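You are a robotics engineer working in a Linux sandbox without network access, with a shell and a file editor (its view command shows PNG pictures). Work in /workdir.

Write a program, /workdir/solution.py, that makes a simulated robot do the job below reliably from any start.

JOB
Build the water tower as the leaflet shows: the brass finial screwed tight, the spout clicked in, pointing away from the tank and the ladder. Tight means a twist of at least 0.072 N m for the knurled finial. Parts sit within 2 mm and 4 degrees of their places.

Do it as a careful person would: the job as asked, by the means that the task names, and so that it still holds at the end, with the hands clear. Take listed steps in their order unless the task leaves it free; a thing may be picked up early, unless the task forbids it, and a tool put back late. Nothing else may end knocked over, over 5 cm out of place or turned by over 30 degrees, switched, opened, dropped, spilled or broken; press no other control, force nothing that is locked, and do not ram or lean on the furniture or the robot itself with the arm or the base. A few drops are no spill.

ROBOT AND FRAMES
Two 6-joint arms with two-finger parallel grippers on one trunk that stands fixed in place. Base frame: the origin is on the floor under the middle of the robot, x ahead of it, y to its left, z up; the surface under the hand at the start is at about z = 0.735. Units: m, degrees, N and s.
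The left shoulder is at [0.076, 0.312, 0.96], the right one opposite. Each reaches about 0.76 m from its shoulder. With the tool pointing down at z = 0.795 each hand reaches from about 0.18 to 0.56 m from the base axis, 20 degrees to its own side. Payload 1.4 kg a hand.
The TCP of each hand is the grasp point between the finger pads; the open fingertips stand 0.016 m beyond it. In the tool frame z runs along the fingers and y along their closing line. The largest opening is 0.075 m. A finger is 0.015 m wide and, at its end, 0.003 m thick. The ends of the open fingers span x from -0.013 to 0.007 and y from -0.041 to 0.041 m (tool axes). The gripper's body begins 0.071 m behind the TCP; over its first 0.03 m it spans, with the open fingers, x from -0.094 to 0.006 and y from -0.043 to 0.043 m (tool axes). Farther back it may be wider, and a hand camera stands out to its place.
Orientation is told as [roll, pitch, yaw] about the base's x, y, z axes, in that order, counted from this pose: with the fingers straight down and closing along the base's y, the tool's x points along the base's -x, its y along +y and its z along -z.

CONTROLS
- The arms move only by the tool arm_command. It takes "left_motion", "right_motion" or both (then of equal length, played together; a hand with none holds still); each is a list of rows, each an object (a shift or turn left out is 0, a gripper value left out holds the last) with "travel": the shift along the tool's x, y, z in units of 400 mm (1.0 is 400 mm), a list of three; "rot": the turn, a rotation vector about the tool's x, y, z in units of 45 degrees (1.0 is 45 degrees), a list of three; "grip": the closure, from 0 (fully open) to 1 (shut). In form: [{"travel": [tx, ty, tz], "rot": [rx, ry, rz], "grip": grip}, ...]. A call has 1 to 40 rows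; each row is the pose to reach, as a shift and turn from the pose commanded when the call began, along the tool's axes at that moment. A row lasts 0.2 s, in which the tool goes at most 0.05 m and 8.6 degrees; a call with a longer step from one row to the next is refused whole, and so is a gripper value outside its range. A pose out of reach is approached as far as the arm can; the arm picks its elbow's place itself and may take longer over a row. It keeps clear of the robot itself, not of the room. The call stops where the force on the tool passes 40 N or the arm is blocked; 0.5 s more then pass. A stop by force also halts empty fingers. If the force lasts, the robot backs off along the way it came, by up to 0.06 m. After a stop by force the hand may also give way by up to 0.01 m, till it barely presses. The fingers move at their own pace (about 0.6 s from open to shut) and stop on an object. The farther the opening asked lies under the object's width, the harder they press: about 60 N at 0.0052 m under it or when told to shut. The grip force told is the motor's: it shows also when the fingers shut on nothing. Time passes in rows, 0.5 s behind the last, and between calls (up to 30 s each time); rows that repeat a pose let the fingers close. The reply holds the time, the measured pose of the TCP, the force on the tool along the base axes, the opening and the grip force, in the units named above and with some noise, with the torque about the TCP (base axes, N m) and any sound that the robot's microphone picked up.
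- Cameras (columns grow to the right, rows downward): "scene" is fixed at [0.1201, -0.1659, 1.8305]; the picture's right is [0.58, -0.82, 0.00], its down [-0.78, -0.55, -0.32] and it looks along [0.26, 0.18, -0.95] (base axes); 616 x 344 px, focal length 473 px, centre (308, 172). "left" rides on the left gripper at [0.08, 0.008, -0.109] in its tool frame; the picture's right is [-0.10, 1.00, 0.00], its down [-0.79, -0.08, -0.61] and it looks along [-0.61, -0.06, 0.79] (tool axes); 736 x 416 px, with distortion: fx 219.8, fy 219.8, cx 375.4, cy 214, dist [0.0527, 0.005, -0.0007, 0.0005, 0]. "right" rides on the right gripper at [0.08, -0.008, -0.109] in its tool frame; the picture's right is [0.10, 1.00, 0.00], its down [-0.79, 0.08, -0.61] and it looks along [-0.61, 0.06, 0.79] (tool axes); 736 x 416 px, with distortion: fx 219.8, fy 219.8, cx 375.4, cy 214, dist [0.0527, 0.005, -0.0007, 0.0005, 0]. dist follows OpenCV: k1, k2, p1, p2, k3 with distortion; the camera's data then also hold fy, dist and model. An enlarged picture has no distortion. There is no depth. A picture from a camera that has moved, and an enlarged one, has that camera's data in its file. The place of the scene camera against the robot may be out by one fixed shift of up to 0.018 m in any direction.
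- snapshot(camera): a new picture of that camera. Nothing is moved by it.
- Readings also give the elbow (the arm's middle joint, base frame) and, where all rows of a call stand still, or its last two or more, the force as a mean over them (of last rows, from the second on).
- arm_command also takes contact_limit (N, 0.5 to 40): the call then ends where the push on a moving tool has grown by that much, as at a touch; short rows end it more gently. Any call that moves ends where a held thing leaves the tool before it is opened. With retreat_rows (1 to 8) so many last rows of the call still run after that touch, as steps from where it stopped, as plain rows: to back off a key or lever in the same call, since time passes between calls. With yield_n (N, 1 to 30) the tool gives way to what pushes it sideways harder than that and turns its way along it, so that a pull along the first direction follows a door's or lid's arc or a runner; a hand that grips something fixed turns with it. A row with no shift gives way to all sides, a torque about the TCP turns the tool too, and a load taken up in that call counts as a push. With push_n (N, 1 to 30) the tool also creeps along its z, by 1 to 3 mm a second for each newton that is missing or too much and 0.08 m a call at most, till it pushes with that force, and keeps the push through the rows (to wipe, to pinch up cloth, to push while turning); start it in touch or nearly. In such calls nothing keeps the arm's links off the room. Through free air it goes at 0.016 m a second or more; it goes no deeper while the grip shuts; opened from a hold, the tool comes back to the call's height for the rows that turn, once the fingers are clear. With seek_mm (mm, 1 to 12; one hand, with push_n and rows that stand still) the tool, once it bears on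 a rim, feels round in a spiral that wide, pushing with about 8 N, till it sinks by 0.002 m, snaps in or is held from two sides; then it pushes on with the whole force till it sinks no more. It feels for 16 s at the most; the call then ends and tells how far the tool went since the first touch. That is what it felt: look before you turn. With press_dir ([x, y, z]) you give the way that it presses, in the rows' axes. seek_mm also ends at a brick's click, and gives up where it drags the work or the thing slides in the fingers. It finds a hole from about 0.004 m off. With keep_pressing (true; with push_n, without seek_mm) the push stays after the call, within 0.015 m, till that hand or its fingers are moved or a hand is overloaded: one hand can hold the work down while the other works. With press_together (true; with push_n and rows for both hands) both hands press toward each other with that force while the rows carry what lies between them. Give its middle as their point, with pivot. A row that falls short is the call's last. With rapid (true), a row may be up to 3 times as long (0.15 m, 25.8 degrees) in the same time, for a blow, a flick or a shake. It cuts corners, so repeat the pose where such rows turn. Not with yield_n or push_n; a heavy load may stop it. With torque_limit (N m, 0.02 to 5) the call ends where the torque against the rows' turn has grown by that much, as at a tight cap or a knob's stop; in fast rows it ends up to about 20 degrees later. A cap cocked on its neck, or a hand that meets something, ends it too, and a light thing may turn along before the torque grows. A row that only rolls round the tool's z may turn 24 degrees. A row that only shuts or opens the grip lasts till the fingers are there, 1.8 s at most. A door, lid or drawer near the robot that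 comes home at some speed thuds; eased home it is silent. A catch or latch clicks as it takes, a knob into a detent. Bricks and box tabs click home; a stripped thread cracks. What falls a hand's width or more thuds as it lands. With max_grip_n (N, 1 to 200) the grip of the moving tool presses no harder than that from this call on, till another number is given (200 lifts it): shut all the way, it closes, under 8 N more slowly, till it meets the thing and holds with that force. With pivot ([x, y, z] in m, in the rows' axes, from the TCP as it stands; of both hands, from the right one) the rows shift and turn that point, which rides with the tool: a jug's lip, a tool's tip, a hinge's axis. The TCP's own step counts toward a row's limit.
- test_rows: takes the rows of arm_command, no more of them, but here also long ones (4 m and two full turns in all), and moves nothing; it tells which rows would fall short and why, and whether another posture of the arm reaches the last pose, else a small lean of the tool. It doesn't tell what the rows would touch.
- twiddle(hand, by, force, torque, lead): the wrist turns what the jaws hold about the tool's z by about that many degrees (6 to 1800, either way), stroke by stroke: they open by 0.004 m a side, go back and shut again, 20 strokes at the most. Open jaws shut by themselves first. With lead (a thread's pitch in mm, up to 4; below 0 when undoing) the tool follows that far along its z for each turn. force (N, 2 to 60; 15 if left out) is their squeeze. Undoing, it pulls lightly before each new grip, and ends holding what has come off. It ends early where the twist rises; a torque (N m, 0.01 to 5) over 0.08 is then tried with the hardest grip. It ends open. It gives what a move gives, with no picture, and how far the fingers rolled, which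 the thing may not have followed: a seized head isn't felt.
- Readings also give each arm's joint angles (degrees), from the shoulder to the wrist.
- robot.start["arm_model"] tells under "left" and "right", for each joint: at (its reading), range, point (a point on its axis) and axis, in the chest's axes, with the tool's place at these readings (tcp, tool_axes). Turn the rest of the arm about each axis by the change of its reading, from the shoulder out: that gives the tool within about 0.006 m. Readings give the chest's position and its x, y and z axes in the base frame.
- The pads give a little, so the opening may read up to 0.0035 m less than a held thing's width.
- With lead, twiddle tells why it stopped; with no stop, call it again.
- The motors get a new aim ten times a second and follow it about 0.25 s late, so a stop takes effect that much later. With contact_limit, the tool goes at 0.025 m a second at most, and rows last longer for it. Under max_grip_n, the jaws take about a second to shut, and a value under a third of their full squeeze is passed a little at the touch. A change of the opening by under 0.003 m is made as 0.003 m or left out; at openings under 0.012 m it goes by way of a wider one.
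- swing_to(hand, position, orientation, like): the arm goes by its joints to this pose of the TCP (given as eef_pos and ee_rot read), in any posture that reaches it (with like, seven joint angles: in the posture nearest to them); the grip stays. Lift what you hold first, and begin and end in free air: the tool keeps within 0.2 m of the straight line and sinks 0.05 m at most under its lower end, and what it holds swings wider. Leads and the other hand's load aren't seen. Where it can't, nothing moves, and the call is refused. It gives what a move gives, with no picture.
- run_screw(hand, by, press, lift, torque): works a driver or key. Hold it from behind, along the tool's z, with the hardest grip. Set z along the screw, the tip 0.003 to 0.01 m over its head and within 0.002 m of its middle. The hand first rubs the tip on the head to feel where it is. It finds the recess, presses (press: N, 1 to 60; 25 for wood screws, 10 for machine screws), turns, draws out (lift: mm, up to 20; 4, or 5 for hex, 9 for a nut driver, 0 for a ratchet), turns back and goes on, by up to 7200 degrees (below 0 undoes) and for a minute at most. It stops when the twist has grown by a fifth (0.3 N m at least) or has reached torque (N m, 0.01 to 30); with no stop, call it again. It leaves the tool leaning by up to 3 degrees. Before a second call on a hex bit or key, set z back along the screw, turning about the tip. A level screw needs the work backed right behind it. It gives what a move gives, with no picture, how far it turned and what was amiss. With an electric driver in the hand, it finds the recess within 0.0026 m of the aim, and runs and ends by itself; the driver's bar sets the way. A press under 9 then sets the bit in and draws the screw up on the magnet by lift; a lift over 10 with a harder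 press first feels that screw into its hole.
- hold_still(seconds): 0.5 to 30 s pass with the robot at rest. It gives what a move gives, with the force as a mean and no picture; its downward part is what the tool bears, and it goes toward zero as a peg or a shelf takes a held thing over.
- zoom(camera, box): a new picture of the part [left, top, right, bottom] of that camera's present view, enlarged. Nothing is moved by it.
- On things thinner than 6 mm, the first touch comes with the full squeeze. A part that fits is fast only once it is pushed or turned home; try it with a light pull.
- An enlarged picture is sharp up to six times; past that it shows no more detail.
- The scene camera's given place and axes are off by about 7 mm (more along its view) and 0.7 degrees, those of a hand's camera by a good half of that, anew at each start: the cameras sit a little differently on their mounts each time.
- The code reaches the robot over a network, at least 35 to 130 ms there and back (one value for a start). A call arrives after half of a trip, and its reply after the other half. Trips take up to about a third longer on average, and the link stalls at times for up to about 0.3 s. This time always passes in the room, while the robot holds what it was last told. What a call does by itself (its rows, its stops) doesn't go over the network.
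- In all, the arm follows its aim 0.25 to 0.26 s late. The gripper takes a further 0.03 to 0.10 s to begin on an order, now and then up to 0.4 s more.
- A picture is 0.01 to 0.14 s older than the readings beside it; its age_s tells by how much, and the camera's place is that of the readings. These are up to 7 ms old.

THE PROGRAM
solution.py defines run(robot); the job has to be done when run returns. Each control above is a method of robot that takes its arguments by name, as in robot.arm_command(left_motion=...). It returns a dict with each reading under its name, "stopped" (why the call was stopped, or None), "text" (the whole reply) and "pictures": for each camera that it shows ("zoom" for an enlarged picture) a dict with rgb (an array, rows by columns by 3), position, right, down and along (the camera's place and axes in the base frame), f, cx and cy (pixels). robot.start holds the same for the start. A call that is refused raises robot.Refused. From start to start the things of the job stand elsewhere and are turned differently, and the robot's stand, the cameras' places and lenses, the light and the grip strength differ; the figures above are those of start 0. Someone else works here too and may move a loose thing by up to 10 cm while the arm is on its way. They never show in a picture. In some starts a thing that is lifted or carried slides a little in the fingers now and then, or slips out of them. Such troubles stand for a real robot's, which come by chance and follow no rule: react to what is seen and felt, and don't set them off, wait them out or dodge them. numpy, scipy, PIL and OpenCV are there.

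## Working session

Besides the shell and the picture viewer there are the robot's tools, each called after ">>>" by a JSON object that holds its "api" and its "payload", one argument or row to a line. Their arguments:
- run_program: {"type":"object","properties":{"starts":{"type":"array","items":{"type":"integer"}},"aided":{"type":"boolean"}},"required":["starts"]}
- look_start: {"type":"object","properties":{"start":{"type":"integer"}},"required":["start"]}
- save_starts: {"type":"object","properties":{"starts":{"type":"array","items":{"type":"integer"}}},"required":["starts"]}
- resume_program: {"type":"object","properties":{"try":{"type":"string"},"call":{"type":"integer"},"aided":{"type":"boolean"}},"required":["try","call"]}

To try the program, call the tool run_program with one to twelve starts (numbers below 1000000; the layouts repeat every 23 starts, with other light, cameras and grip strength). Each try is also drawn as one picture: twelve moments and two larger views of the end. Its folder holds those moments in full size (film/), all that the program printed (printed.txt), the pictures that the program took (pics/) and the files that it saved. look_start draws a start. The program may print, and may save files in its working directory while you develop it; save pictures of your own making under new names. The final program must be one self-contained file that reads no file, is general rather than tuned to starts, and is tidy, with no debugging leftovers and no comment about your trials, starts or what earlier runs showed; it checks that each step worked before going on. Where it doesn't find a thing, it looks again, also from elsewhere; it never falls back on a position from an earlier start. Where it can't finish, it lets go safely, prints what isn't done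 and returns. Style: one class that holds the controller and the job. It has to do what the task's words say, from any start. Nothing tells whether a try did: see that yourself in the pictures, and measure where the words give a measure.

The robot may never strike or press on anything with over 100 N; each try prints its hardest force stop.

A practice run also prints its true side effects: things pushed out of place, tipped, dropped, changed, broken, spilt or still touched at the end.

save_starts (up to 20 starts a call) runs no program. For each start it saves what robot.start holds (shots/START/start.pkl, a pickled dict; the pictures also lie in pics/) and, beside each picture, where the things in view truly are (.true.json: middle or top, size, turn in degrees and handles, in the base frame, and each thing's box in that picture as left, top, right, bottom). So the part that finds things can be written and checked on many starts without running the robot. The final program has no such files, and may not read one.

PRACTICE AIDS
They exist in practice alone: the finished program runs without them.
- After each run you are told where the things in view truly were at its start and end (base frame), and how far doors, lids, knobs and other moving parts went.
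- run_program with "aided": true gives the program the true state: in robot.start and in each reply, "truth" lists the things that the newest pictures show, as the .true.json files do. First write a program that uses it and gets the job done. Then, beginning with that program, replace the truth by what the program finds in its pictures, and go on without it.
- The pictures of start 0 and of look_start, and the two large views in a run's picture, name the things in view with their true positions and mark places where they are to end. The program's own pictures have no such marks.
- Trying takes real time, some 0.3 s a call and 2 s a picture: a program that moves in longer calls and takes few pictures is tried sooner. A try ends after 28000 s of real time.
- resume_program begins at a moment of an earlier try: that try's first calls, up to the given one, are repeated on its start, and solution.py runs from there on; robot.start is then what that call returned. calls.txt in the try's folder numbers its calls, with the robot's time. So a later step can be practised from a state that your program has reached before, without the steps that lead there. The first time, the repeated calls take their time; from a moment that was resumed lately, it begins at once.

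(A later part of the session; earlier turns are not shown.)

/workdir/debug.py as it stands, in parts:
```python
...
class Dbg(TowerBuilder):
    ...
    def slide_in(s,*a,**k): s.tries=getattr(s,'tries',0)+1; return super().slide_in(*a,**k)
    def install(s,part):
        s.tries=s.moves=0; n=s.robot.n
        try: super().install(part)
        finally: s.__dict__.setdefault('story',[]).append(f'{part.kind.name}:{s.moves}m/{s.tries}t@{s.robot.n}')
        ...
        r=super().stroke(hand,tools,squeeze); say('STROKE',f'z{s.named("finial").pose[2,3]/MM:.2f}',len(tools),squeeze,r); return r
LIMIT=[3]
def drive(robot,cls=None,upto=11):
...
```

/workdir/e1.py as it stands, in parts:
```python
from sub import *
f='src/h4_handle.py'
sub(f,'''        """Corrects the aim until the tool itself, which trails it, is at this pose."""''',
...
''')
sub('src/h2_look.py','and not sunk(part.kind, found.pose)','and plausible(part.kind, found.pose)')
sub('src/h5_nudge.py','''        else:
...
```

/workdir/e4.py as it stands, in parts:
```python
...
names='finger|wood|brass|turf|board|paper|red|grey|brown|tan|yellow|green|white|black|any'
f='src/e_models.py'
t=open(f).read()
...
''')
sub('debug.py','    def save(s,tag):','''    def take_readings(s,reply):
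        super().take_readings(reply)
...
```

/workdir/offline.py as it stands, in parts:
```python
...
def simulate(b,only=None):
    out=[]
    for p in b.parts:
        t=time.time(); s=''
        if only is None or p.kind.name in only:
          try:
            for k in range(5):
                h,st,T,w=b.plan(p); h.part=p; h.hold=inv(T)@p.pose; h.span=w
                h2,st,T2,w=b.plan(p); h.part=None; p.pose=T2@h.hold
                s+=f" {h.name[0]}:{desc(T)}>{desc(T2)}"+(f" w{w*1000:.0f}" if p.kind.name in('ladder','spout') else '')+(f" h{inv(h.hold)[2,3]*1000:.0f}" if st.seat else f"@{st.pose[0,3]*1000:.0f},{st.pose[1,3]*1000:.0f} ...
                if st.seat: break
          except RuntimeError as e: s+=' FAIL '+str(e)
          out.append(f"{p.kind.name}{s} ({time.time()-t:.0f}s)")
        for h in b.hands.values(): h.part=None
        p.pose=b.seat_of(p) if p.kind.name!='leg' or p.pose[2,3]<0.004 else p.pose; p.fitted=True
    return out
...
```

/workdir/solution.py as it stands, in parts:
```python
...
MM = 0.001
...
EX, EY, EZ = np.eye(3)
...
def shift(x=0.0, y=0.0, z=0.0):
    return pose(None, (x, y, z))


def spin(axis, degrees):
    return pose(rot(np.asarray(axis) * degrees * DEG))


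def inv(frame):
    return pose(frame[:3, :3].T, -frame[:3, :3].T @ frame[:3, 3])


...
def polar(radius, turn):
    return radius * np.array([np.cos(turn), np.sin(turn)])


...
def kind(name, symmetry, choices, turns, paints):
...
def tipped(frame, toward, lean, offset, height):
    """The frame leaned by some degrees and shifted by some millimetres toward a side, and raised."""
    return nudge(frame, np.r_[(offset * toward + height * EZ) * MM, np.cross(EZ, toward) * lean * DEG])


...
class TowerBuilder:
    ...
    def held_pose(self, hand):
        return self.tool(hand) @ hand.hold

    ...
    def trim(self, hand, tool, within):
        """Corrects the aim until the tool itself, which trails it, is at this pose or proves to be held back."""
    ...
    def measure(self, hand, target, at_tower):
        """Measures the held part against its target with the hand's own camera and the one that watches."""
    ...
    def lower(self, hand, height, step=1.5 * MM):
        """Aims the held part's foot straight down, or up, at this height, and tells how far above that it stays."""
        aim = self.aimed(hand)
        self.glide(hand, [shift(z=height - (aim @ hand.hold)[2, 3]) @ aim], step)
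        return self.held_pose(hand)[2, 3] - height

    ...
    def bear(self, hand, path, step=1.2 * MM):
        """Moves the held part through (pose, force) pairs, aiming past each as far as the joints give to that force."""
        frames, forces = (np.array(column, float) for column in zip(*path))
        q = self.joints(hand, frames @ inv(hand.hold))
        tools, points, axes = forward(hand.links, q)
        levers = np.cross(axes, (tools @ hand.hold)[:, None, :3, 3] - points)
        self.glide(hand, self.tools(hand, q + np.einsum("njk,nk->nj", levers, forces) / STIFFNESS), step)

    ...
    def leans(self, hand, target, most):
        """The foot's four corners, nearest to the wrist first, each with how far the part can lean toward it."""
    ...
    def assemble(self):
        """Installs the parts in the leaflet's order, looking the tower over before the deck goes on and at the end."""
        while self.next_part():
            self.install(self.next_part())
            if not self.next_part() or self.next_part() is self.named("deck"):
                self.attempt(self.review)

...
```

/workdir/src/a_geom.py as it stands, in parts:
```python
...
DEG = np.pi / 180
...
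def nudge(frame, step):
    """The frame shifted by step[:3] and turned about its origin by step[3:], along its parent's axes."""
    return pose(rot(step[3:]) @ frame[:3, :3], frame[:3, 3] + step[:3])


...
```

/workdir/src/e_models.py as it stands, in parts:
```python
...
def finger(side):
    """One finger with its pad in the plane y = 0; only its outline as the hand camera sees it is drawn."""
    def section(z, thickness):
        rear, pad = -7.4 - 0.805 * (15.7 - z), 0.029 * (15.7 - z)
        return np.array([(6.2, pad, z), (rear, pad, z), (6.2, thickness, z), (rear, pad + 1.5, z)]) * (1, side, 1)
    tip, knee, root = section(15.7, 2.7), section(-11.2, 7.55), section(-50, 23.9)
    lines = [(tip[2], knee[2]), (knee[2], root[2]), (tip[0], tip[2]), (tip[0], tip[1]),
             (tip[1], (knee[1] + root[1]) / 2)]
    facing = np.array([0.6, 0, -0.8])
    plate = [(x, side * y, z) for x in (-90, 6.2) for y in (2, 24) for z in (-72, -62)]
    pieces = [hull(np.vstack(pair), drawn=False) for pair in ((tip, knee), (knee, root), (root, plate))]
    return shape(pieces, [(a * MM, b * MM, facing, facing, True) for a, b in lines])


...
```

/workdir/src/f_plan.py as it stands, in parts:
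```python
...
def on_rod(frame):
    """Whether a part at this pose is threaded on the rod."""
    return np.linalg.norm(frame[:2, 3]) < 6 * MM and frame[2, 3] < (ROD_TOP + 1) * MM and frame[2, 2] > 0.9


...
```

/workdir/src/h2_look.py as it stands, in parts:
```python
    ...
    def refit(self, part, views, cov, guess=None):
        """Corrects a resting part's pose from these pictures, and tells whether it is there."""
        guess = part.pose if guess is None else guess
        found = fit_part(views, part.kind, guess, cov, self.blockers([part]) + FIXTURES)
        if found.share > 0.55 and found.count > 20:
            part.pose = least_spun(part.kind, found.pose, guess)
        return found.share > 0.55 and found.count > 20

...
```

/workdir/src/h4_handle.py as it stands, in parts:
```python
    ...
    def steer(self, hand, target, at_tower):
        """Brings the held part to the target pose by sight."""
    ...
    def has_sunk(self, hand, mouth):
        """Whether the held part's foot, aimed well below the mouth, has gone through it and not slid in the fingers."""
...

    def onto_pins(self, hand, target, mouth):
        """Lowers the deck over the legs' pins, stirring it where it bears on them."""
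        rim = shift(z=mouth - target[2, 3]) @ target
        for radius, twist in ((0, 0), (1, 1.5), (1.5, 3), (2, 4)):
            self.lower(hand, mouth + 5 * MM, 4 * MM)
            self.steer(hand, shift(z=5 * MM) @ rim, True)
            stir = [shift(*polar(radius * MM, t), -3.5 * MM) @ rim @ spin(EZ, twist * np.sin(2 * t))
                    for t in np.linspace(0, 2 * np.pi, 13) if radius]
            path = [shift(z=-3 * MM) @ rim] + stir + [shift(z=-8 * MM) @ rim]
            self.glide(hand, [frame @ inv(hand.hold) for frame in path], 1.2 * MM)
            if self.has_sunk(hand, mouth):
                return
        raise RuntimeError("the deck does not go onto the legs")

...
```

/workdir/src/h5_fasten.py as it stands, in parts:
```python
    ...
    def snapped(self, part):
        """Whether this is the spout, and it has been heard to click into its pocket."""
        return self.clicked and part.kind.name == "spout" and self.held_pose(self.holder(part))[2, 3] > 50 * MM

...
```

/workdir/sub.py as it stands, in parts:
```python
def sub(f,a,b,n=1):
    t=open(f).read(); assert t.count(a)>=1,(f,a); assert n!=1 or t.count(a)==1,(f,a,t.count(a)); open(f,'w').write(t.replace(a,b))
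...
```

```bash
cd /workdir && awk -F'[][]' '$2>=763 && $2<=779' runs/039_start43/log.txt | grep "fit " | cut -c1-130;  awk -F'[][]' '$2>=641 && $2<=657' runs/039_start50/log.txt | grep "fit refit" | cut -c1-130; grep -n "def at_rest" -A16 src/g_find.py; grep -n "def holder_of" -A10 src/*.py; grep -n "def fit_part" -A12 src/*.py
cat > exp2.py <<'E'
import sys; sys.path.insert(0,'/workdir')
from debug import *
def base(yaw=0,wig=0,press=3.2,side=2.5,push=0.6,back=2.4):
    def f(rim,corner,lean):
        down=-press*EZ; T=lambda *a:tipped(rim@spin(EZ,yaw),corner,*a)
        p=[(T(lean,-back,3),0*EZ),(T(lean,-back,0),-3.2*EZ),(T(lean,-back/2,0),-3.2*EZ+side*corner)]
        p+=[(T(lean,push,-0.7)@spin(EZ,w),down+side*corner) for w in ((0,wig,-wig,0) if wig else (0,))]
        return p+[(T(lean/2,push/2,-2),down+side/2*corner),(T(0,0,-4),-3.2*EZ)]
    return f
V={'old':base(),'y+3':base(3),'y+1.5':base(1.5),'y+3p4s3.3':base(3,0,4.2,3.3),'wig3':base(0,3.5),'y+4.5':base(4.5)}
class X(Dbg):
    def plug_in(s,hand,target,mouth,at_tower):
        rim=shift(z=mouth-target[2,3])@target
        corners=list(s.leans(hand,target,4.0))
        print([(c[:2].round().tolist(),float(l)) for c,l in corners])
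        for name,f in V.items():
            out=f'{name:9s} '
            for corner,lean in corners:
                s.lower(hand,mouth+5*MM,4*MM); s.trim(hand,shift(z=5*MM)@rim@inv(hand.hold),0.55*MM); s.measure(hand,shift(z=5*MM)@rim,at_tower)
                for rep in range(2):
                    s.lower(hand,mouth+5*MM,4*MM); s.trim(hand,shift(z=5*MM)@rim@inv(hand.hold),0.55*MM)
                    s.bear(hand,f(rim,corner,lean))
                    out+='#' if s.held_pose(hand)[2,3]<mouth-3*MM else '.'
                out+=' '
            print(out)
        sys.stdout.flush(); raise KeyError('done')
def run(robot):
    b=X(robot)
    try: b.assemble()
    except KeyError: pass
E
cp exp2.py solution.py
```

```text
[767]   fit look 0.82/608 [-0.8  0.8  0.7 -0.1  0.3  0.1] sd [0.3 0.2 0.3 0.1 0.1 0.1]
[767]   fit refit 0.68/319 [-0.1  0.1 -0.1  0.3 -0.2  1.5] sd [0.  0.3 0.1 0.5 0.1 1.1]
[771]   fit look 0.88/256 [-0.3  0.2 -0.3 -0.  -0.2 -0.2] sd [0.3 0.2 0.2 0.1 0.  0.1]
[771]   fit refit 0.78/319 [ 0.   0.   0.3 -0.   0.2  1.6] sd [0.  0.3 0.1 0.3 0.1 0.9]
[777]   fit look 0.91/179 [ 1.2 -0.2  1.1 -0.  -0.  -0.1] sd [0.3 0.4 0.3 0.1 0.1 0.1]
[777]   fit check_hold 0.74/315 [-0.2 -0.2  0.2 -0.1 -0.2  0.2] sd [0.  0.2 0.1 0.3 0.1 0.3]
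[777]   fit check_hold 0.74/315 [-0.2 -0.2  0.2 -0.2 -0.2  0.1] sd [0.  0.2 0.1 0.3 0.1 0.3]
[777]   fit check_hold 0.71/314 [-0.1 -1.1  0.4 -0.6 -0.2  0.2] sd [0.1 0.7 0.2 1.  0.2 0.3]
[645]   fit refit 0.78/318 [-0.  -0.3  0.2  0.4  0.1  1.7] sd [0.  0.3 0.1 0.5 0.1 0.9]
[649]   fit refit 0.79/319 [ 0.   0.7 -0.3  0.  -0.   2. ] sd [0.1 0.5 0.2 0.3 0.1 0.9]
173:def at_rest(part_kind, frame):
174-    """The pose that a part seen about here must have, in a holder or on a level face, and the doubt about it."""
175-    held = holder_of(part_kind, frame)
176-    if held is not None:
177-        return held, spread(0.6, (0.7, 0.7, 2.5))
178-    ups = [(rest @ twin)[2, :3] for rest in part_kind.rests for twin in part_kind.twins]
179-    up = frame[:3, :3] @ max(ups, key=lambda direction: direction @ frame[2, :3])
180-    middle = pose(None, carry(frame, part_kind.body.middle))
181-    level = middle @ pose(rot(np.cross(up, EZ))) @ inv(middle) @ frame
182-    height = carry(level, part_kind.body.corners)[:, 2].min() - ground(middle[:3, 3])
183-    if angle(up, EZ) > 5 or abs(height) > 4 * MM:
184-        return frame, spread(2, 3)
185-    return shift(z=-height) @ level, spread((2.5, 2.5, 0.6), (0.7, 0.7, 4))
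186-
187-
188-def fit_part(views, part_kind, frame, cov, blockers, tries=10):
189-    """The fit of one part near this pose, with the pose that it gives."""
src/g_find.py:164:def holder_of(part_kind, frame):
src/g_find.py-165-    """The exact pose in one of the part's holders that this pose comes close to, if any."""
src/g_find.py-166-    for centre, name in HOLDERS:
src/g_find.py-167-        held = least_spun(part_kind, shift(*np.multiply(centre, MM)), frame)
src/g_find.py-168-        if name == part_kind.name and np.linalg.norm(gap(frame, held) * (1, 1, 1, 0.05, 0.05, 0)) < 5 * MM:
src/g_find.py-169-            return held @ spin(EZ, 90 * round(heading((inv(held) @ frame)[:2, 0]) / 90))
src/g_find.py-170-    return None
src/g_find.py-171-
src/g_find.py-172-
src/g_find.py-173-def at_rest(part_kind, frame):
src/g_find.py-174-    """The pose that a part seen about here must have, in a holder or on a level face, and the doubt about it."""
src/g_find.py:188:def fit_part(views, part_kind, frame, cov, blockers, tries=10):
src/g_find.py-189-    """The fit of one part near this pose, with the pose that it gives."""
src/g_find.py-190-    found = fit(views, [(part_kind.body, frame)], carry(frame, part_kind.body.middle), cov, blockers, 320, tries)
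src/g_find.py-191-    found.pose = found.motion @ frame
src/g_find.py-192-    return found
```

>>> {"api": "resume_program", "payload": {
  "try": "039_start43",
  "call": 778
}}

```text
start 43: the program ran to its end; ended at 1938 s after 367 calls; force stops 0; side effects: tower ladder is still touched; picture: runs/044_start43/film.png
truly, at the start (base frame, m): boarded pipe shaft middle [0.257, 0.005, 0.775], turned -76.0 degrees; timber leg middle [0.44, 0.17, 0.778], turned -90.0 degrees; timber leg middle [0.44, 0.125, 0.778], turned -90.0 degrees; timber leg middle [0.44, 0.08, 0.778], turned -90.0 degrees; timber leg middle [0.44, 0.035, 0.778], turned -90.0 degrees; plank deck middle [0.303, -0.449, 0.751], turned 103.0 degrees; stave tank middle [0.433, -0.305, 0.769], turned 161.0 degrees; conical roof middle [0.408, -0.446, 0.754], turned 138.0 degrees; ladder middle [0.36, 0.18, 0.79], turned -90.0 degrees; knurled finial middle [0.504, -0.454, 0.751], turned -101.0 degrees; filler spout middle [0.283, 0.04, 0.75], turned -2.0 degrees; tower base middle [0.415, -0.12, 0.822], turned -90.0 degrees; blue project board middle [0.51, -0.12, 0.742], turned -90.0 degrees; water tower leaflet middle [0.667, -0.12, 0.877], turned -90.0 degrees; blue plug middle [0.52, 0.574, 0.741], turned 180.0 degrees; blue lead middle [0.54, 0.421, 0.737]
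truly, at the end (base frame, m): boarded pipe shaft middle [0.416, -0.118, 0.783], turned 180.0 degrees; timber leg middle [0.395, -0.141, 0.786], turned -177.0 degrees; timber leg middle [0.395, -0.095, 0.786], turned -87.0 degrees; timber leg middle [0.437, -0.141, 0.786], turned 1.0 degrees; timber leg middle [0.437, -0.095, 0.786], turned -179.0 degrees; plank deck middle [0.416, -0.117, 0.821], turned -89.0 degrees; stave tank middle [0.416, -0.117, 0.848], turned 144.0 degrees; conical roof middle [0.416, -0.118, 0.883], turned -163.0 degrees; ladder middle [0.416, -0.178, 0.803], turned -86.0 degrees; knurled finial middle [0.416, -0.118, 0.905], turned -167.0 degrees; filler spout middle [0.284, 0.041, 0.75], turned -2.0 degrees; tower base middle [0.416, -0.118, 0.822], turned -90.0 degrees; blue project board middle [0.51, -0.119, 0.742], turned -90.0 degrees; water tower leaflet middle [0.667, -0.119, 0.877], turned -90.0 degrees
[([1.0, -1.0], 4.0), ([-1.0, -1.0], 4.0), ([1.0, 1.0], 3.0), ([-1.0, 1.0], 3.0)]
old       .. .. .. #. 
y+3       .. .. ## .# 
y+1.5     .# .. #. #. 
y+3p4s3.3 .. .. ## ## 
wig3      #. .. #. ## 
y+4.5     .. .. .. ..
```

```bash
cd /workdir && cp built_036.py solution.py
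```

```text
(no output)
```

```bash
cd /workdir && cp runs/039_start43/states/{0131,0313,0367}_*.pkl resume/ && cat > exp4.py <<'E'
import sys; sys.path.insert(0,'/workdir')
from debug import *
def old(rim,corner,lean):
    down=-3.2*EZ; T=lambda *a:tipped(rim,corner,*a)
    return [(T(lean,-2.4,3),0*EZ),(T(lean,-2.4,0),down),(T(lean,-1.2,0),down+2.5*corner),(T(lean,.6,-0.7),down+2.5*corner),(T(lean/2,.3,-2),down+1.25*corner),(T(0,0,-4),down)]
def soft(rim,corner,lean):
    T=lambda *a:tipped(rim,corner,*a)
    return [(T(lean,-1.2,3),0*EZ),(T(lean,-1.2,0),-3.2*EZ+1.5*corner),(T(lean,.6,-0.7),-5*EZ+3*corner),(T(lean/2,.3,-1),-7*EZ+1.5*corner),(T(0,0,-1.5),-8*EZ),(T(0,0,-4),-4*EZ)]
def Z(rim,z): return shift(z=z*MM)@rim
def straight(rim,c,l): return [(Z(rim,2),0*EZ),(Z(rim,0),-1*EZ),(Z(rim,-.7),-4*EZ),(Z(rim,-1),-8*EZ),(Z(rim,-4),-4*EZ)]
def circle(rim,c,l): return [(Z(rim,2),0*EZ),(Z(rim,0),-1*EZ)]+[(Z(rim,-1),np.r_[polar(3.5,t),-5]) for t in np.linspace(0,4*np.pi,13)]+[(Z(rim,-1.5),-7*EZ),(Z(rim,-4),-4*EZ)]
def cone(rim,c,l): return [(Z(rim,2),0*EZ),(Z(rim,0),-1*EZ)]+[(tipped(rim,np.r_[polar(1,t),0],2.5,0,-1),np.r_[polar(2.5,t),-6]) for t in np.linspace(0,4*np.pi,13)]+[(Z(rim,-1.5),-7*EZ),(Z(rim,-4),-4*EZ)]
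def tap(rim,c,l): return [(Z(rim,2),0*EZ),(Z(rim,0),-1*EZ)]+[(Z(rim,-1)@spin(EZ,2*np.sin(t*1.5)),np.r_[polar(2.5,t),-p]) for t in np.linspace(0,2*np.pi,6) for p in (1,8)]+[(Z(rim,-4),-4*EZ)]
V=[old,soft,straight,circle,cone,tap]
class X(Dbg):
    def plug_in(s,hand,target,mouth,at_tower):
        rim=shift(z=mouth-target[2,3])@target@spin(EZ,2.8*(hand.part.kind.name=='ladder'))
        corners=list(s.leans(hand,target,4.0))
        print([(c[:2].round().tolist(),float(l)) for c,l in corners])
        for f in V:
            out=f'{f.__name__:9s} '; rng=np.random.default_rng(1)
            for j,(corner,lean) in enumerate(corners):
                if j%2==0: s.lower(hand,mouth+5*MM,4*MM); s.trim(hand,shift(z=5*MM)@rim@inv(hand.hold),0.55*MM); s.measure(hand,shift(z=5*MM)@rim,at_tower)
                for rep in range(2):
                    s.lower(hand,mouth+5*MM,4*MM); s.trim(hand,shift(z=5*MM)@rim@inv(hand.hold),0.8*MM)
                    s.bear(hand,f(shift(*rng.normal(0,0.4*MM,2))@rim,corner,lean),1.2*MM if f in(old,soft,straight) else 2.5*MM)
                    out+='#' if s.held_pose(hand)[2,3]<mouth-3*MM else '.'
                out+=' '
            print(out)
        sys.stdout.flush(); raise KeyError('done')
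def run(robot):
    b=X(robot)
    try: b.assemble()
    except KeyError: pass
E
cp exp4.py solution.py
```

```text
(no output)
```

>>> {"api": "resume_program", "payload": {
  "try": "039_start43",
  "call": 778
}}

```text
start 43: the program ran to its end; ended at 1909 s after 270 calls; force stops 0; side effects: tower ladder is still touched; tower deck is still touched; picture: runs/045_start43/film.png
truly, at the start (base frame, m): boarded pipe shaft middle [0.257, 0.005, 0.775], turned -76.0 degrees; timber leg middle [0.44, 0.17, 0.778], turned -90.0 degrees; timber leg middle [0.44, 0.125, 0.778], turned -90.0 degrees; timber leg middle [0.44, 0.08, 0.778], turned -90.0 degrees; timber leg middle [0.44, 0.035, 0.778], turned -90.0 degrees; plank deck middle [0.303, -0.449, 0.751], turned 103.0 degrees; stave tank middle [0.433, -0.305, 0.769], turned 161.0 degrees; conical roof middle [0.408, -0.446, 0.754], turned 138.0 degrees; ladder middle [0.36, 0.18, 0.79], turned -90.0 degrees; knurled finial middle [0.504, -0.454, 0.751], turned -101.0 degrees; filler spout middle [0.283, 0.04, 0.75], turned -2.0 degrees; tower base middle [0.415, -0.12, 0.822], turned -90.0 degrees; blue project board middle [0.51, -0.12, 0.742], turned -90.0 degrees; water tower leaflet middle [0.667, -0.12, 0.877], turned -90.0 degrees; blue plug middle [0.52, 0.574, 0.741], turned 180.0 degrees; blue lead middle [0.54, 0.421, 0.737]
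truly, at the end (base frame, m): boarded pipe shaft middle [0.415, -0.119, 0.783], turned -180.0 degrees; timber leg middle [0.394, -0.142, 0.786], turned -180.0 degrees; timber leg middle [0.394, -0.096, 0.786], turned -91.0 degrees; timber leg middle [0.436, -0.141, 0.786], turned -1.0 degrees; timber leg middle [0.436, -0.095, 0.786], turned 178.0 degrees; plank deck middle [0.415, -0.118, 0.821], turned -90.0 degrees; stave tank middle [0.415, -0.118, 0.848], turned 143.0 degrees; conical roof middle [0.415, -0.119, 0.883], turned -163.0 degrees; ladder middle [0.42, -0.177, 0.804], turned -88.0 degrees; knurled finial middle [0.415, -0.119, 0.905], turned -168.0 degrees; filler spout middle [0.284, 0.041, 0.75], turned -2.0 degrees; tower base middle [0.415, -0.119, 0.822], turned -89.0 degrees; blue project board middle [0.51, -0.119, 0.742], turned -90.0 degrees; water tower leaflet middle [0.667, -0.119, 0.877], turned -90.0 degrees
[([1.0, -1.0], 4.0), ([-1.0, -1.0], 4.0), ([1.0, 1.0], 3.0), ([-1.0, 1.0], 3.0)]
old       .# .. #. ## 
soft      .# .. ## ## 
straight  ## #. ## ## 
circle    .# #. .. ## 
cone      .. .# ## .. 
tap       ## ## .# ..
```

>>> {"api": "resume_program", "payload": {
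  "try": "039_start43",
  "call": 367
}}

```text
start 43: the program ran to its end; ended at 1210 s after 308 calls; force stops 0; side effects: tower leg0 is still touched; picture: runs/046_start43/film.png
truly, at the start (base frame, m): boarded pipe shaft middle [0.257, 0.005, 0.775], turned -76.0 degrees; timber leg middle [0.44, 0.17, 0.778], turned -90.0 degrees; timber leg middle [0.44, 0.125, 0.778], turned -90.0 degrees; timber leg middle [0.44, 0.08, 0.778], turned -90.0 degrees; timber leg middle [0.44, 0.035, 0.778], turned -90.0 degrees; plank deck middle [0.303, -0.449, 0.751], turned 103.0 degrees; stave tank middle [0.433, -0.305, 0.769], turned 161.0 degrees; conical roof middle [0.408, -0.446, 0.754], turned 138.0 degrees; ladder middle [0.36, 0.18, 0.79], turned -90.0 degrees; knurled finial middle [0.504, -0.454, 0.751], turned -101.0 degrees; filler spout middle [0.283, 0.04, 0.75], turned -2.0 degrees; tower base middle [0.415, -0.12, 0.822], turned -90.0 degrees; blue project board middle [0.51, -0.12, 0.742], turned -90.0 degrees; water tower leaflet middle [0.667, -0.12, 0.877], turned -90.0 degrees; blue plug middle [0.52, 0.574, 0.741], turned 180.0 degrees; blue lead middle [0.54, 0.421, 0.737]
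truly, at the end (base frame, m): boarded pipe shaft middle [0.414, -0.12, 0.783], turned -180.0 degrees; timber leg middle [0.393, -0.143, 0.787], turned 180.0 degrees; timber leg middle [0.393, -0.097, 0.786], turned -90.0 degrees; timber leg middle [0.435, -0.143, 0.786], turned 0.0 degrees; timber leg middle [0.435, -0.097, 0.786], turned -180.0 degrees; plank deck middle [0.303, -0.449, 0.751], turned 103.0 degrees; stave tank middle [0.433, -0.305, 0.769], turned 161.0 degrees; conical roof middle [0.408, -0.446, 0.754], turned 138.0 degrees; knurled finial middle [0.506, -0.454, 0.751], turned -10.0 degrees; filler spout middle [0.283, 0.04, 0.75], turned -2.0 degrees; tower base middle [0.414, -0.12, 0.822], turned -90.0 degrees; blue project board middle [0.51, -0.12, 0.742], turned -90.0 degrees; water tower leaflet middle [0.666, -0.12, 0.877], turned -90.0 degrees
[([-1.0, 1.0], 4.0), ([-1.0, -1.0], 4.0), ([1.0, 1.0], 4.0), ([1.0, -1.0], 4.0)]
old       #. ## #. ## 
soft      ## .. ## ## 
straight  ## ## ## ## 
circle    ## ## ## ## 
cone      ## ## ## ## 
tap       .# ## ## ##
```

```bash
cd /workdir && cp built_036.py solution.py
```

```text
(no output)
```

```bash
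cd /workdir && python3 - <<'E'
s=open('exp4.py').read()
s=s.replace("V=[old,soft,straight,circle,cone,tap]","def both(rim,c,l): return straight(rim,c,l)[:4]+[(Z(rim,-1),np.r_[polar(3,t),-6]) for t in np.linspace(0,2*np.pi,7)]+[(Z(rim,-1.5),-8*EZ),(Z(rim,-4),-4*EZ)]\nV=[old,straight,both]").replace("0.4*MM,2","0.7*MM,2")
open('exp4.py','w').write(s)
E
cp exp4.py solution.py
```

```text
(no output)
```

>>> {"api": "resume_program", "payload": {
  "try": "039_start43",
  "call": 171
}}

```text
start 43: the program ran to its end; ended at 492 s after 126 calls; force stops 0; side effects: tower leg2 is still touched; tower base is still touched; picture: runs/047_start43/film.png
truly, at the start (base frame, m): boarded pipe shaft middle [0.257, 0.005, 0.775], turned -76.0 degrees; timber leg middle [0.44, 0.17, 0.778], turned -90.0 degrees; timber leg middle [0.44, 0.125, 0.778], turned -90.0 degrees; timber leg middle [0.44, 0.08, 0.778], turned -90.0 degrees; timber leg middle [0.44, 0.035, 0.778], turned -90.0 degrees; plank deck middle [0.303, -0.449, 0.751], turned 103.0 degrees; stave tank middle [0.433, -0.305, 0.769], turned 161.0 degrees; conical roof middle [0.408, -0.446, 0.754], turned 138.0 degrees; ladder middle [0.36, 0.18, 0.79], turned -90.0 degrees; knurled finial middle [0.504, -0.454, 0.751], turned -101.0 degrees; filler spout middle [0.283, 0.04, 0.75], turned -2.0 degrees; tower base middle [0.415, -0.12, 0.822], turned -90.0 degrees; blue project board middle [0.51, -0.12, 0.742], turned -90.0 degrees; water tower leaflet middle [0.667, -0.12, 0.877], turned -90.0 degrees; blue plug middle [0.52, 0.574, 0.741], turned 180.0 degrees; blue lead middle [0.54, 0.421, 0.737]
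truly, at the end (base frame, m): boarded pipe shaft middle [0.415, -0.119, 0.783], turned -179.0 degrees; timber leg middle [0.44, 0.171, 0.778], turned -90.0 degrees; timber leg middle [0.44, 0.126, 0.778], turned -90.0 degrees; timber leg middle [0.436, -0.143, 0.787], turned 0.0 degrees; timber leg middle [0.437, -0.096, 0.786], turned 179.0 degrees; plank deck middle [0.303, -0.448, 0.751], turned 103.0 degrees; stave tank middle [0.433, -0.304, 0.769], turned 161.0 degrees; conical roof middle [0.408, -0.445, 0.754], turned 138.0 degrees; ladder middle [0.36, 0.181, 0.79], turned -90.0 degrees; knurled finial middle [0.506, -0.454, 0.751], turned -10.0 degrees; filler spout middle [0.283, 0.04, 0.75], turned -2.0 degrees; tower base middle [0.415, -0.119, 0.822], turned -91.0 degrees; blue project board middle [0.51, -0.119, 0.742], turned -90.0 degrees; water tower leaflet middle [0.667, -0.119, 0.877], turned -90.0 degrees
[([-1.0, -1.0], 3.0), ([1.0, -1.0], 3.0), ([-1.0, 1.0], 3.0), ([1.0, 1.0], 4.0)]
old       .# .# .. .. 
straight  .# .. .. .. 
both      .# #. ## ##
```

>>> {"api": "resume_program", "payload": {
  "try": "039_start43",
  "call": 131
}}

```text
start 43: the program ran to its end; ended at 706 s after 275 calls; force stops 1, the hardest at 82 N; side effects: tower leg3 is still touched; picture: runs/048_start43/film.png
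truly, at the start (base frame, m): boarded pipe shaft middle [0.257, 0.005, 0.775], turned -76.0 degrees; timber leg middle [0.44, 0.17, 0.778], turned -90.0 degrees; timber leg middle [0.44, 0.125, 0.778], turned -90.0 degrees; timber leg middle [0.44, 0.08, 0.778], turned -90.0 degrees; timber leg middle [0.44, 0.035, 0.778], turned -90.0 degrees; plank deck middle [0.303, -0.449, 0.751], turned 103.0 degrees; stave tank middle [0.433, -0.305, 0.769], turned 161.0 degrees; conical roof middle [0.408, -0.446, 0.754], turned 138.0 degrees; ladder middle [0.36, 0.18, 0.79], turned -90.0 degrees; knurled finial middle [0.504, -0.454, 0.751], turned -101.0 degrees; filler spout middle [0.283, 0.04, 0.75], turned -2.0 degrees; tower base middle [0.415, -0.12, 0.822], turned -90.0 degrees; blue project board middle [0.51, -0.12, 0.742], turned -90.0 degrees; water tower leaflet middle [0.667, -0.12, 0.877], turned -90.0 degrees; blue plug middle [0.52, 0.574, 0.741], turned 180.0 degrees; blue lead middle [0.54, 0.421, 0.737]
truly, at the end (base frame, m): boarded pipe shaft middle [0.414, -0.119, 0.789], turned -71.0 degrees; timber leg middle [0.44, 0.17, 0.778], turned -90.0 degrees; timber leg middle [0.44, 0.125, 0.778], turned -90.0 degrees; timber leg middle [0.44, 0.08, 0.778], turned -90.0 degrees; timber leg middle [0.436, -0.097, 0.786], turned -180.0 degrees; plank deck middle [0.303, -0.449, 0.751], turned 103.0 degrees; stave tank middle [0.433, -0.305, 0.769], turned 162.0 degrees; conical roof middle [0.408, -0.446, 0.754], turned 138.0 degrees; ladder middle [0.36, 0.18, 0.79], turned -90.0 degrees; knurled finial middle [0.506, -0.454, 0.751], turned -10.0 degrees; filler spout middle [0.283, 0.039, 0.75], turned -2.0 degrees; tower base middle [0.415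, -0.12, 0.822], turned -90.0 degrees; blue project board middle [0.51, -0.12, 0.742], turned -90.0 degrees; water tower leaflet middle [0.667, -0.12, 0.877], turned -90.0 degrees
[([1.0, 1.0], 3.0), ([-1.0, 1.0], 3.0), ([1.0, -1.0], 4.0), ([-1.0, -1.0], 3.0)]
[195] leg Setback: the left hand was stopped: stopped in row 18 (left hand): the force on the tool passed its limit at 82 N (the readings are from after the stop); the commanded pose is now the measured one
[203] leg Setback: the tower does not look as it should
[([1.0, 1.0], 3.0), ([-1.0, 1.0], 3.0), ([1.0, -1.0], 4.0), ([-1.0, -1.0], 3.0)]
old       #. ## .# ## 
straight  #. .. ## ## 
both      ## ## ## ##
```

>>> {"api": "resume_program", "payload": {
  "try": "039_start43",
  "call": 313
}}

```text
start 43: the program ran to its end; ended at 760 s after 169 calls; force stops 0; side effects: tower leg1 is still touched; picture: runs/049_start43/film.png
truly, at the start (base frame, m): boarded pipe shaft middle [0.257, 0.005, 0.775], turned -76.0 degrees; timber leg middle [0.44, 0.17, 0.778], turned -90.0 degrees; timber leg middle [0.44, 0.125, 0.778], turned -90.0 degrees; timber leg middle [0.44, 0.08, 0.778], turned -90.0 degrees; timber leg middle [0.44, 0.035, 0.778], turned -90.0 degrees; plank deck middle [0.303, -0.449, 0.751], turned 103.0 degrees; stave tank middle [0.433, -0.305, 0.769], turned 161.0 degrees; conical roof middle [0.408, -0.446, 0.754], turned 138.0 degrees; ladder middle [0.36, 0.18, 0.79], turned -90.0 degrees; knurled finial middle [0.504, -0.454, 0.751], turned -101.0 degrees; filler spout middle [0.283, 0.04, 0.75], turned -2.0 degrees; tower base middle [0.415, -0.12, 0.822], turned -90.0 degrees; blue project board middle [0.51, -0.12, 0.742], turned -90.0 degrees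; water tower leaflet middle [0.667, -0.12, 0.877], turned -90.0 degrees; blue plug middle [0.52, 0.574, 0.741], turned 180.0 degrees; blue lead middle [0.54, 0.421, 0.737]
truly, at the end (base frame, m): boarded pipe shaft middle [0.415, -0.119, 0.783], turned -179.0 degrees; timber leg middle [0.44, 0.17, 0.778], turned -90.0 degrees; timber leg middle [0.395, -0.095, 0.792], turned -90.0 degrees; timber leg middle [0.436, -0.142, 0.786], turned 0.0 degrees; timber leg middle [0.436, -0.096, 0.786], turned 180.0 degrees; plank deck middle [0.303, -0.449, 0.751], turned 103.0 degrees; stave tank middle [0.433, -0.305, 0.769], turned 161.0 degrees; conical roof middle [0.408, -0.446, 0.754], turned 138.0 degrees; ladder middle [0.36, 0.18, 0.79], turned -90.0 degrees; knurled finial middle [0.507, -0.454, 0.751], turned -10.0 degrees; filler spout middle [0.283, 0.04, 0.75], turned -2.0 degrees; tower base middle [0.415, -0.119, 0.822], turned -90.0 degrees; blue project board middle [0.51, -0.12, 0.742], turned -90.0 degrees; water tower leaflet middle [0.667, -0.12, 0.877], turned -90.0 degrees
[([-1.0, -1.0], 4.0), ([-1.0, 1.0], 4.0), ([1.0, -1.0], 4.0), ([1.0, 1.0], 4.0)]
old       .. .# .. .# 
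straight  .# ## ## ## 
both      #. #. #. ..
```

```bash
cd /workdir && cp built_036.py solution.py; ls shots | tr '\n' ' '; timeout 500 python3 offline.py "[20,4,3,2]" leg ladder
```

```text
0 1 10 11 12 13 14 15 16 17 18 19 2 20 21 22 23 24 25 3 4 46 5 6 7 8 9 20 [ 0.415 -0.12 ] leg l:az0/t45>az-90/t45 h39 (2s) | leg r:az0/t45>az90/t45 h47 (2s) | leg l:az0/t50>az0/t50 h31 (2s) | leg l:az-90/t50>az-0/t50 h39 (2s) | ladder r:az90/t50>az90/t50 w14 h35 (0s)
4 [ 0.465 -0.12 ] leg l:az0/t45>az-90/t45 h39 (2s) | leg r:az0/t50>az90/t50 h31 (1s) | leg l:az0/t50>az0/t50 h31 (2s) | leg l:az-90/t50>az-0/t50 h39 (1s) | ladder r:az90/t50>az90/t50 w14 h35 (0s)
3 [ 0.515 -0.02 ] leg l:az0/t45>az-90/t45 h39 (1s) | leg l:az0/t50>az0/t50@25,155 r:az0/t60>az90/t60 h53 (13s) | leg l:az0/t50>az0/t50 h31 (1s) | leg l:az-90/t45>az-0/t45 h39 (1s) | ladder l:az0/t50>az0/t50 w3 h93 (0s)
2 [ 0.515 -0.12 ] leg l:az0/t50>az-90/t50 h55 (2s) | leg r:az0/t50>az90/t50 h31 (1s) | leg l:az0/t50>az0/t50 h31 (1s) | leg l:az-90/t55>az-0/t55 h38 (1s) | ladder r:az90/t50>az90/t50 w14 h35 (0s)
```

```bash
cd /workdir; cmp solution.py built_036.py; awk -F'[][]' '$2>=140 && $2<=212' runs/048_start43/log.txt | grep "bear\|SETB\|BASE\|recover" | cut -c1-150; awk -F'[][]' '$2>=189 && $2<=196' runs/048_start43/log.txt | grep -v "fit c" | cut -c1-150; tail -3 runs/048_start43/log.txt | cut -c1-150; grep -n "def review" -A24 src/h5_nudge.py
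```

```text
[151] bear l n29 lag [ 1.2 -5.1  6.7 -2.   0.3 -0.5] F [5.1 0.3 3.7] w7.6 part (20.3,20.3,12.6;t1.4,y-90.4)
[157] bear l n30 lag [ 1.9 -4.3  6.7 -1.7 -0.  -0.4] F [-1.8  6.1  5.5] w7.6 part (21.3,19.7,12.7;t1.0,y-90.3)
[162] bear l n33 lag [-0.2 -2.3  3.3 -0.9 -0.5 -0.6] F [-5.6  4.2  0.1] w7.6 part (19.9,23.6,9.2;t0.2,y-90.5)
[168] bear l n30 lag [ 0.4 -2.8  2.9 -0.9 -0.6 -0.5] F [-4.3  4.4  2.3] w7.6 part (19.6,23.1,8.9;t0.3,y-90.3)
[178] bear l n32 lag [ 5.2 -7.4  9.4 -2.6 -0.4 -0.3] F [7.2 0.2 3.5] w7.6 part (24.7,17.2,15.6;t1.8,y-90.2)
[184] bear l n34 lag [ 7.3 -5.9  7.6 -1.9 -1.1  0.9] F [ 6.1 -0.3  3.7] w7.6 part (27.2,19.3,14.0;t1.4,y-88.9)
[189] bear l n30 lag [ 0.5 -6.7  9.4 -2.3 -0.1 -1.1] F [-0.2  2.4  6.3] w7.6 part (19.0,17.8,15.4;t1.5,y-91.0)
[195] bear l n28 lag [0. 0. 0. 0. 0. 0.] F [-4.8  3.5  1.4] w7.6 part (25.6,11.3,26.4;t3.3,y-89.7)
[195] SETBACK leg the left hand was stopped: stopped in row 18 (left hand): the force on the tool passed its limit at 82 N (the readings are from afte
[196] recover l n3 lag [-1.   1.  -3.5  0.3  0.3  0. ] F [-0.5 -0.2 -2.7] w7.6 part (24.4,12.5,34.8;t2.9,y-89.7)
[203] SETBACK leg the tower does not look as it should ['advance', 'put', 'set_down', 'watch', 'register']
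[204] recover l n4 lag [-0.6  0.6 -2.8  0.3  0.4 -0. ] F [ 0.   1.1 -2.2] w7.6 part (20.7,37.4,66.7;t0.6,y-89.6)
[208] BASE (-2.5,-14.4,5.6;t3.0,y2.8)
[189] bear l n30 lag [ 0.5 -6.7  9.4 -2.3 -0.1 -1.1] F [-0.2  2.4  6.3] w7.6 part (19.0,17.8,15.4;t1.5,y-91.0)
[190] lower l n4 lag [-1.6 -1.2 -1.3 -0.3  0.3 -0.5] F [ 1.1 -0.3 -0.8] w7.6 part (17.0,24.8,17.7;t0.8,y-90.3)
[191] trim l n2 lag [-2.3 -0.9 -0.8 -0.2  0.4 -0.4] F [-3.   1.2 -0.3] w7.6 part (19.8,23.6,19.4;t0.2,y-90.0)
[192] trim l n1 lag [-0.4 -1.6  1.6 -0.3  0.2 -0.4] F [-3.1  1.6  0.6] w7.6 part (22.7,22.3,21.5;t0.2,y-90.0)
[193] trim l n1 lag [-0.2 -2.   2.5 -0.3  0.1 -0.4] F [0.2 0.  1.1] w7.6 part (21.9,22.4,20.9;t0.1,y-90.0)
[194] trim l n1 lag [-1.5 -0.7  1.  -0.1  0.3 -0.4] F [ 1.2 -0.1  0.7] w7.6 part (19.9,24.3,18.1;t0.3,y-90.0)
[195] bear l n28 lag [0. 0. 0. 0. 0. 0.] F [-4.8  3.5  1.4] w7.6 part (25.6,11.3,26.4;t3.3,y-89.7)
[195] SETBACK leg the left hand was stopped: stopped in row 18 (left hand): the force on the tool passed its limit at 82 N (the readings are from afte
[196] recover l n3 lag [-1.   1.  -3.5  0.3  0.3  0. ] F [-0.5 -0.2 -2.7] w7.6 part (24.4,12.5,34.8;t2.9,y-89.7)
[196] PLAN leg left put az-90/t45 (21.0,23.0,8.0;t0.0,y0.0) w8 0.0s
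[404] trim l n1 lag [ 0.  -0.1 -1.8  0.2  0.3 -0.2] F [ 3.  -2.9 -1.1] w7.6 part (21.5,23.3,20.3;t0.2,y-89.9)
[405] trim l n1 lag [-0.1  0.3 -2.1  0.3  0.4 -0.1] F [ 3.3 -2.  -0.3] w7.6 part (21.0,23.6,19.2;t0.2,y-89.8)
[406] bear l n39 lag [ 2.8 -3.   2.8 -0.9 -0.7 -0.3] F [-4.4  2.4  2.6] w7.6 part (21.6,23.9,7.6;t0.2,y-90.1)
136:    def review(self):
137-        """Looks the tower over: puts its base back if it has left the stops, and finds parts that have come out."""
138-        alarmed, self.alarmed = self.alarmed, True
139-        for pushes in range(9):
140-            views = self.see_base()
141-            error = gap(self.base, BOARD_FRAME)
142-            level = abs(error[2]) < 2.6 * MM and np.linalg.norm(error[3:]) < 2 * DEG
143-            if level and np.linalg.norm(error[:2]) < 2.2 * MM:
144-                break
145-            self.push_base()
146-        else:
147-            raise RuntimeError("the base does not go back between its stops")
148-        free = ("ladder",) if self.named("deck").fitted else ("leg",)
149-        lost = [part for part in self.parts if part.fitted and part.kind.name in free and 0 < fit_part(
150-            views, part.kind, part.pose, spread(0.6, 1), self.blockers([part]) + FIXTURES).share < 0.55]
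151-        self.move_base(BOARD_FRAME)
152-        self.alarmed, self.poorest = False, self.poorest - 0.15 * (alarmed and not pushes and not lost)
153-        for part in lost:
154-            part.fitted, part.last_pose, part.pose = False, part.seat, None
155-        for part in lost:
156-            self.find(part)
```

```bash
cd /workdir && cp -r src src_bak9 && python3 - <<'E'
from sub import sub, cut
sub('src/e_models.py',"for x in (-90, 6.2) for y in (2, 24) for z in (-72, -62)]","for x in (-96, 6.2) for y in (2, 24) for z in (-72, -53)]")
sub('src/h2_look.py','''        guess = part.pose if guess is None else guess
''','''        guess = part.pose if guess is None else guess
        if part.kind.name == "ladder" and guess[2, 2] > 0.9 and len(views) == 1:
            # Seen face on, the near and far edges of the thin rails merge, which would skew the ladder's turn.
            cov = block_diag(cov[:5, :5], (0.2 * DEG) ** 2)
''')
s=open('src/h4_handle.py').read()
a=s.index("    def plug_in("); b=s.index("    def onto_pins(")
s=s[:a]+'''    def press_in(self, hand, rim):
        """Presses a square foot straight down on its socket and, if it stays on the rim, urges it to all sides."""
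        def stages(*pairs):
            return [(shift(z=height * MM) @ rim, -press * EZ) for height, press in pairs]
        self.bear(hand, stages((2, 0), (0, 1), (-0.7, 4), (-1, 8), (-4, 4)))
        if self.held_pose(hand)[2, 3] > rim[2, 3] - 3 * MM:
            circle = [(shift(z=-1 * MM) @ rim, np.r_[polar(3, t), -6]) for t in np.linspace(0, 2 * np.pi, 7)]
            self.bear(hand, circle + stages((-1.5, 8), (-4, 4)), 2.5 * MM)

    def plug_in(self, hand, target, mouth, at_tower):
        """Works a square foot into its socket, by turns straight down and by one corner after another."""
        rim, threaded = shift(z=mouth - target[2, 3]) @ target, on_rod(target)
        corners = itertools.cycle(list(self.leans(hand, target, 1.2))[::-1] if threaded
                                  else list(self.leans(hand, target, 4.0)))
        for attempt in range(12):
            self.lower(hand, mouth + 5 * MM, 4 * MM)
            self.steer(hand, shift(z=5 * MM) @ rim, at_tower)
            if threaded or (attempt > 2 and attempt % 2):
                self.slide_in(hand, rim, *next(corners), 1.0 if threaded else 2.4)
            else:
                stray = self.rng.normal(0, (0.7 * MM, 0.7 * MM, 0, 0, 0, 1.5 * DEG))
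                self.press_in(hand, nudge(rim, stray * (attempt > 1)))
            if self.snapped(hand.part) or self.has_sunk(hand, mouth):
                return
        raise RuntimeError(f"the {hand.part.kind.name} does not go into its socket")

'''+s[b:]
open('src/h4_handle.py','w').write(s)
sub('src/h5_nudge.py','else ("leg",)','else ("leg", "shaft")')
sub('debug.py',"    def install(s,part):","    def press_in(s,*a,**k): s.tries=getattr(s,'tries',0)+1; return super().press_in(*a,**k)\n    def install(s,part):")
sub('debug.py',"LIMIT=[3]","LIMIT=[5]")
sub('offline.py',"except RuntimeError as e","except (RuntimeError,TypeError) as e")
E
(OMP_NUM_THREADS=1 python3 offline.py "range(0,12)" > off_a.txt 2>&1 &  OMP_NUM_THREADS=1 python3 offline.py "range(12,23)" > off_b.txt 2>&1; wait) ; grep -c FAIL off_a.txt off_b.txt; wc -l off_a.txt off_b.txt; python3 - <<'E'
import re,collections
C=collections.Counter()
for l in open('/workdir/off_a.txt').readlines()+open('/workdir/off_b.txt').readlines():
    P=l.split(']',1)[-1].split('|')
    if len(P)<11: print(l[:200]); continue
    for k in (1,2,3,4,9): C[k,re.findall(r'([lr]):\S+>(\S+)',P[k])[-1],re.findall(r' h(\d+)',P[k])[-1]]+=1
    print(l.split()[0],':',''.join(str(p.count('>')) for p in P),end='  ')
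print()
for k in sorted(C): print(k[0],*k[1],'h'+k[2],C[k],end=' | ')
E
```

```text
off_a.txt:0
off_b.txt:0
   12 off_a.txt
   11 off_b.txt
   23 total
0 : 11111111113  1 : 11111111113  2 : 11111111212  3 : 11211211112  4 : 11111111113  5 : 11111211112  6 : 11111111113  7 : 11111111112  8 : 11111211213  9 : 11111111113  10 : 11111111112  11 : 11111111113  12 : 11111111212  13 : 11111211113  14 : 11111111113  15 : 11111111113  16 : 11111111113  17 : 11111111112  18 : 11211111112  19 : 11111111113  20 : 11111111113  21 : 11111111112  22 : 11111111113  
1 l az-90/t45 h55 18 | 1 l az-90/t50 h55 5 | 2 r az90/t50 h31 4 | 2 r az90/t50 h39 1 | 2 r az90/t50 h51 1 | 2 r az90/t50 h55 7 | 2 r az90/t55 h38 2 | 2 r az90/t55 h58 1 | 2 r az90/t60 h53 7 | 3 l az0/t50 h31 23 | 4 l az-0/t45 h55 7 | 4 l az-0/t50 h31 1 | 4 l az-0/t50 h39 11 | 4 l az-0/t55 h38 2 | 4 l az-90/t5 h40 2 | 9 l az0/t40 h95 7 | 9 l az0/t50 h93 1 | 9 l az0/t60 h91 1 | 9 r az90/t50 h35 14 | 
```

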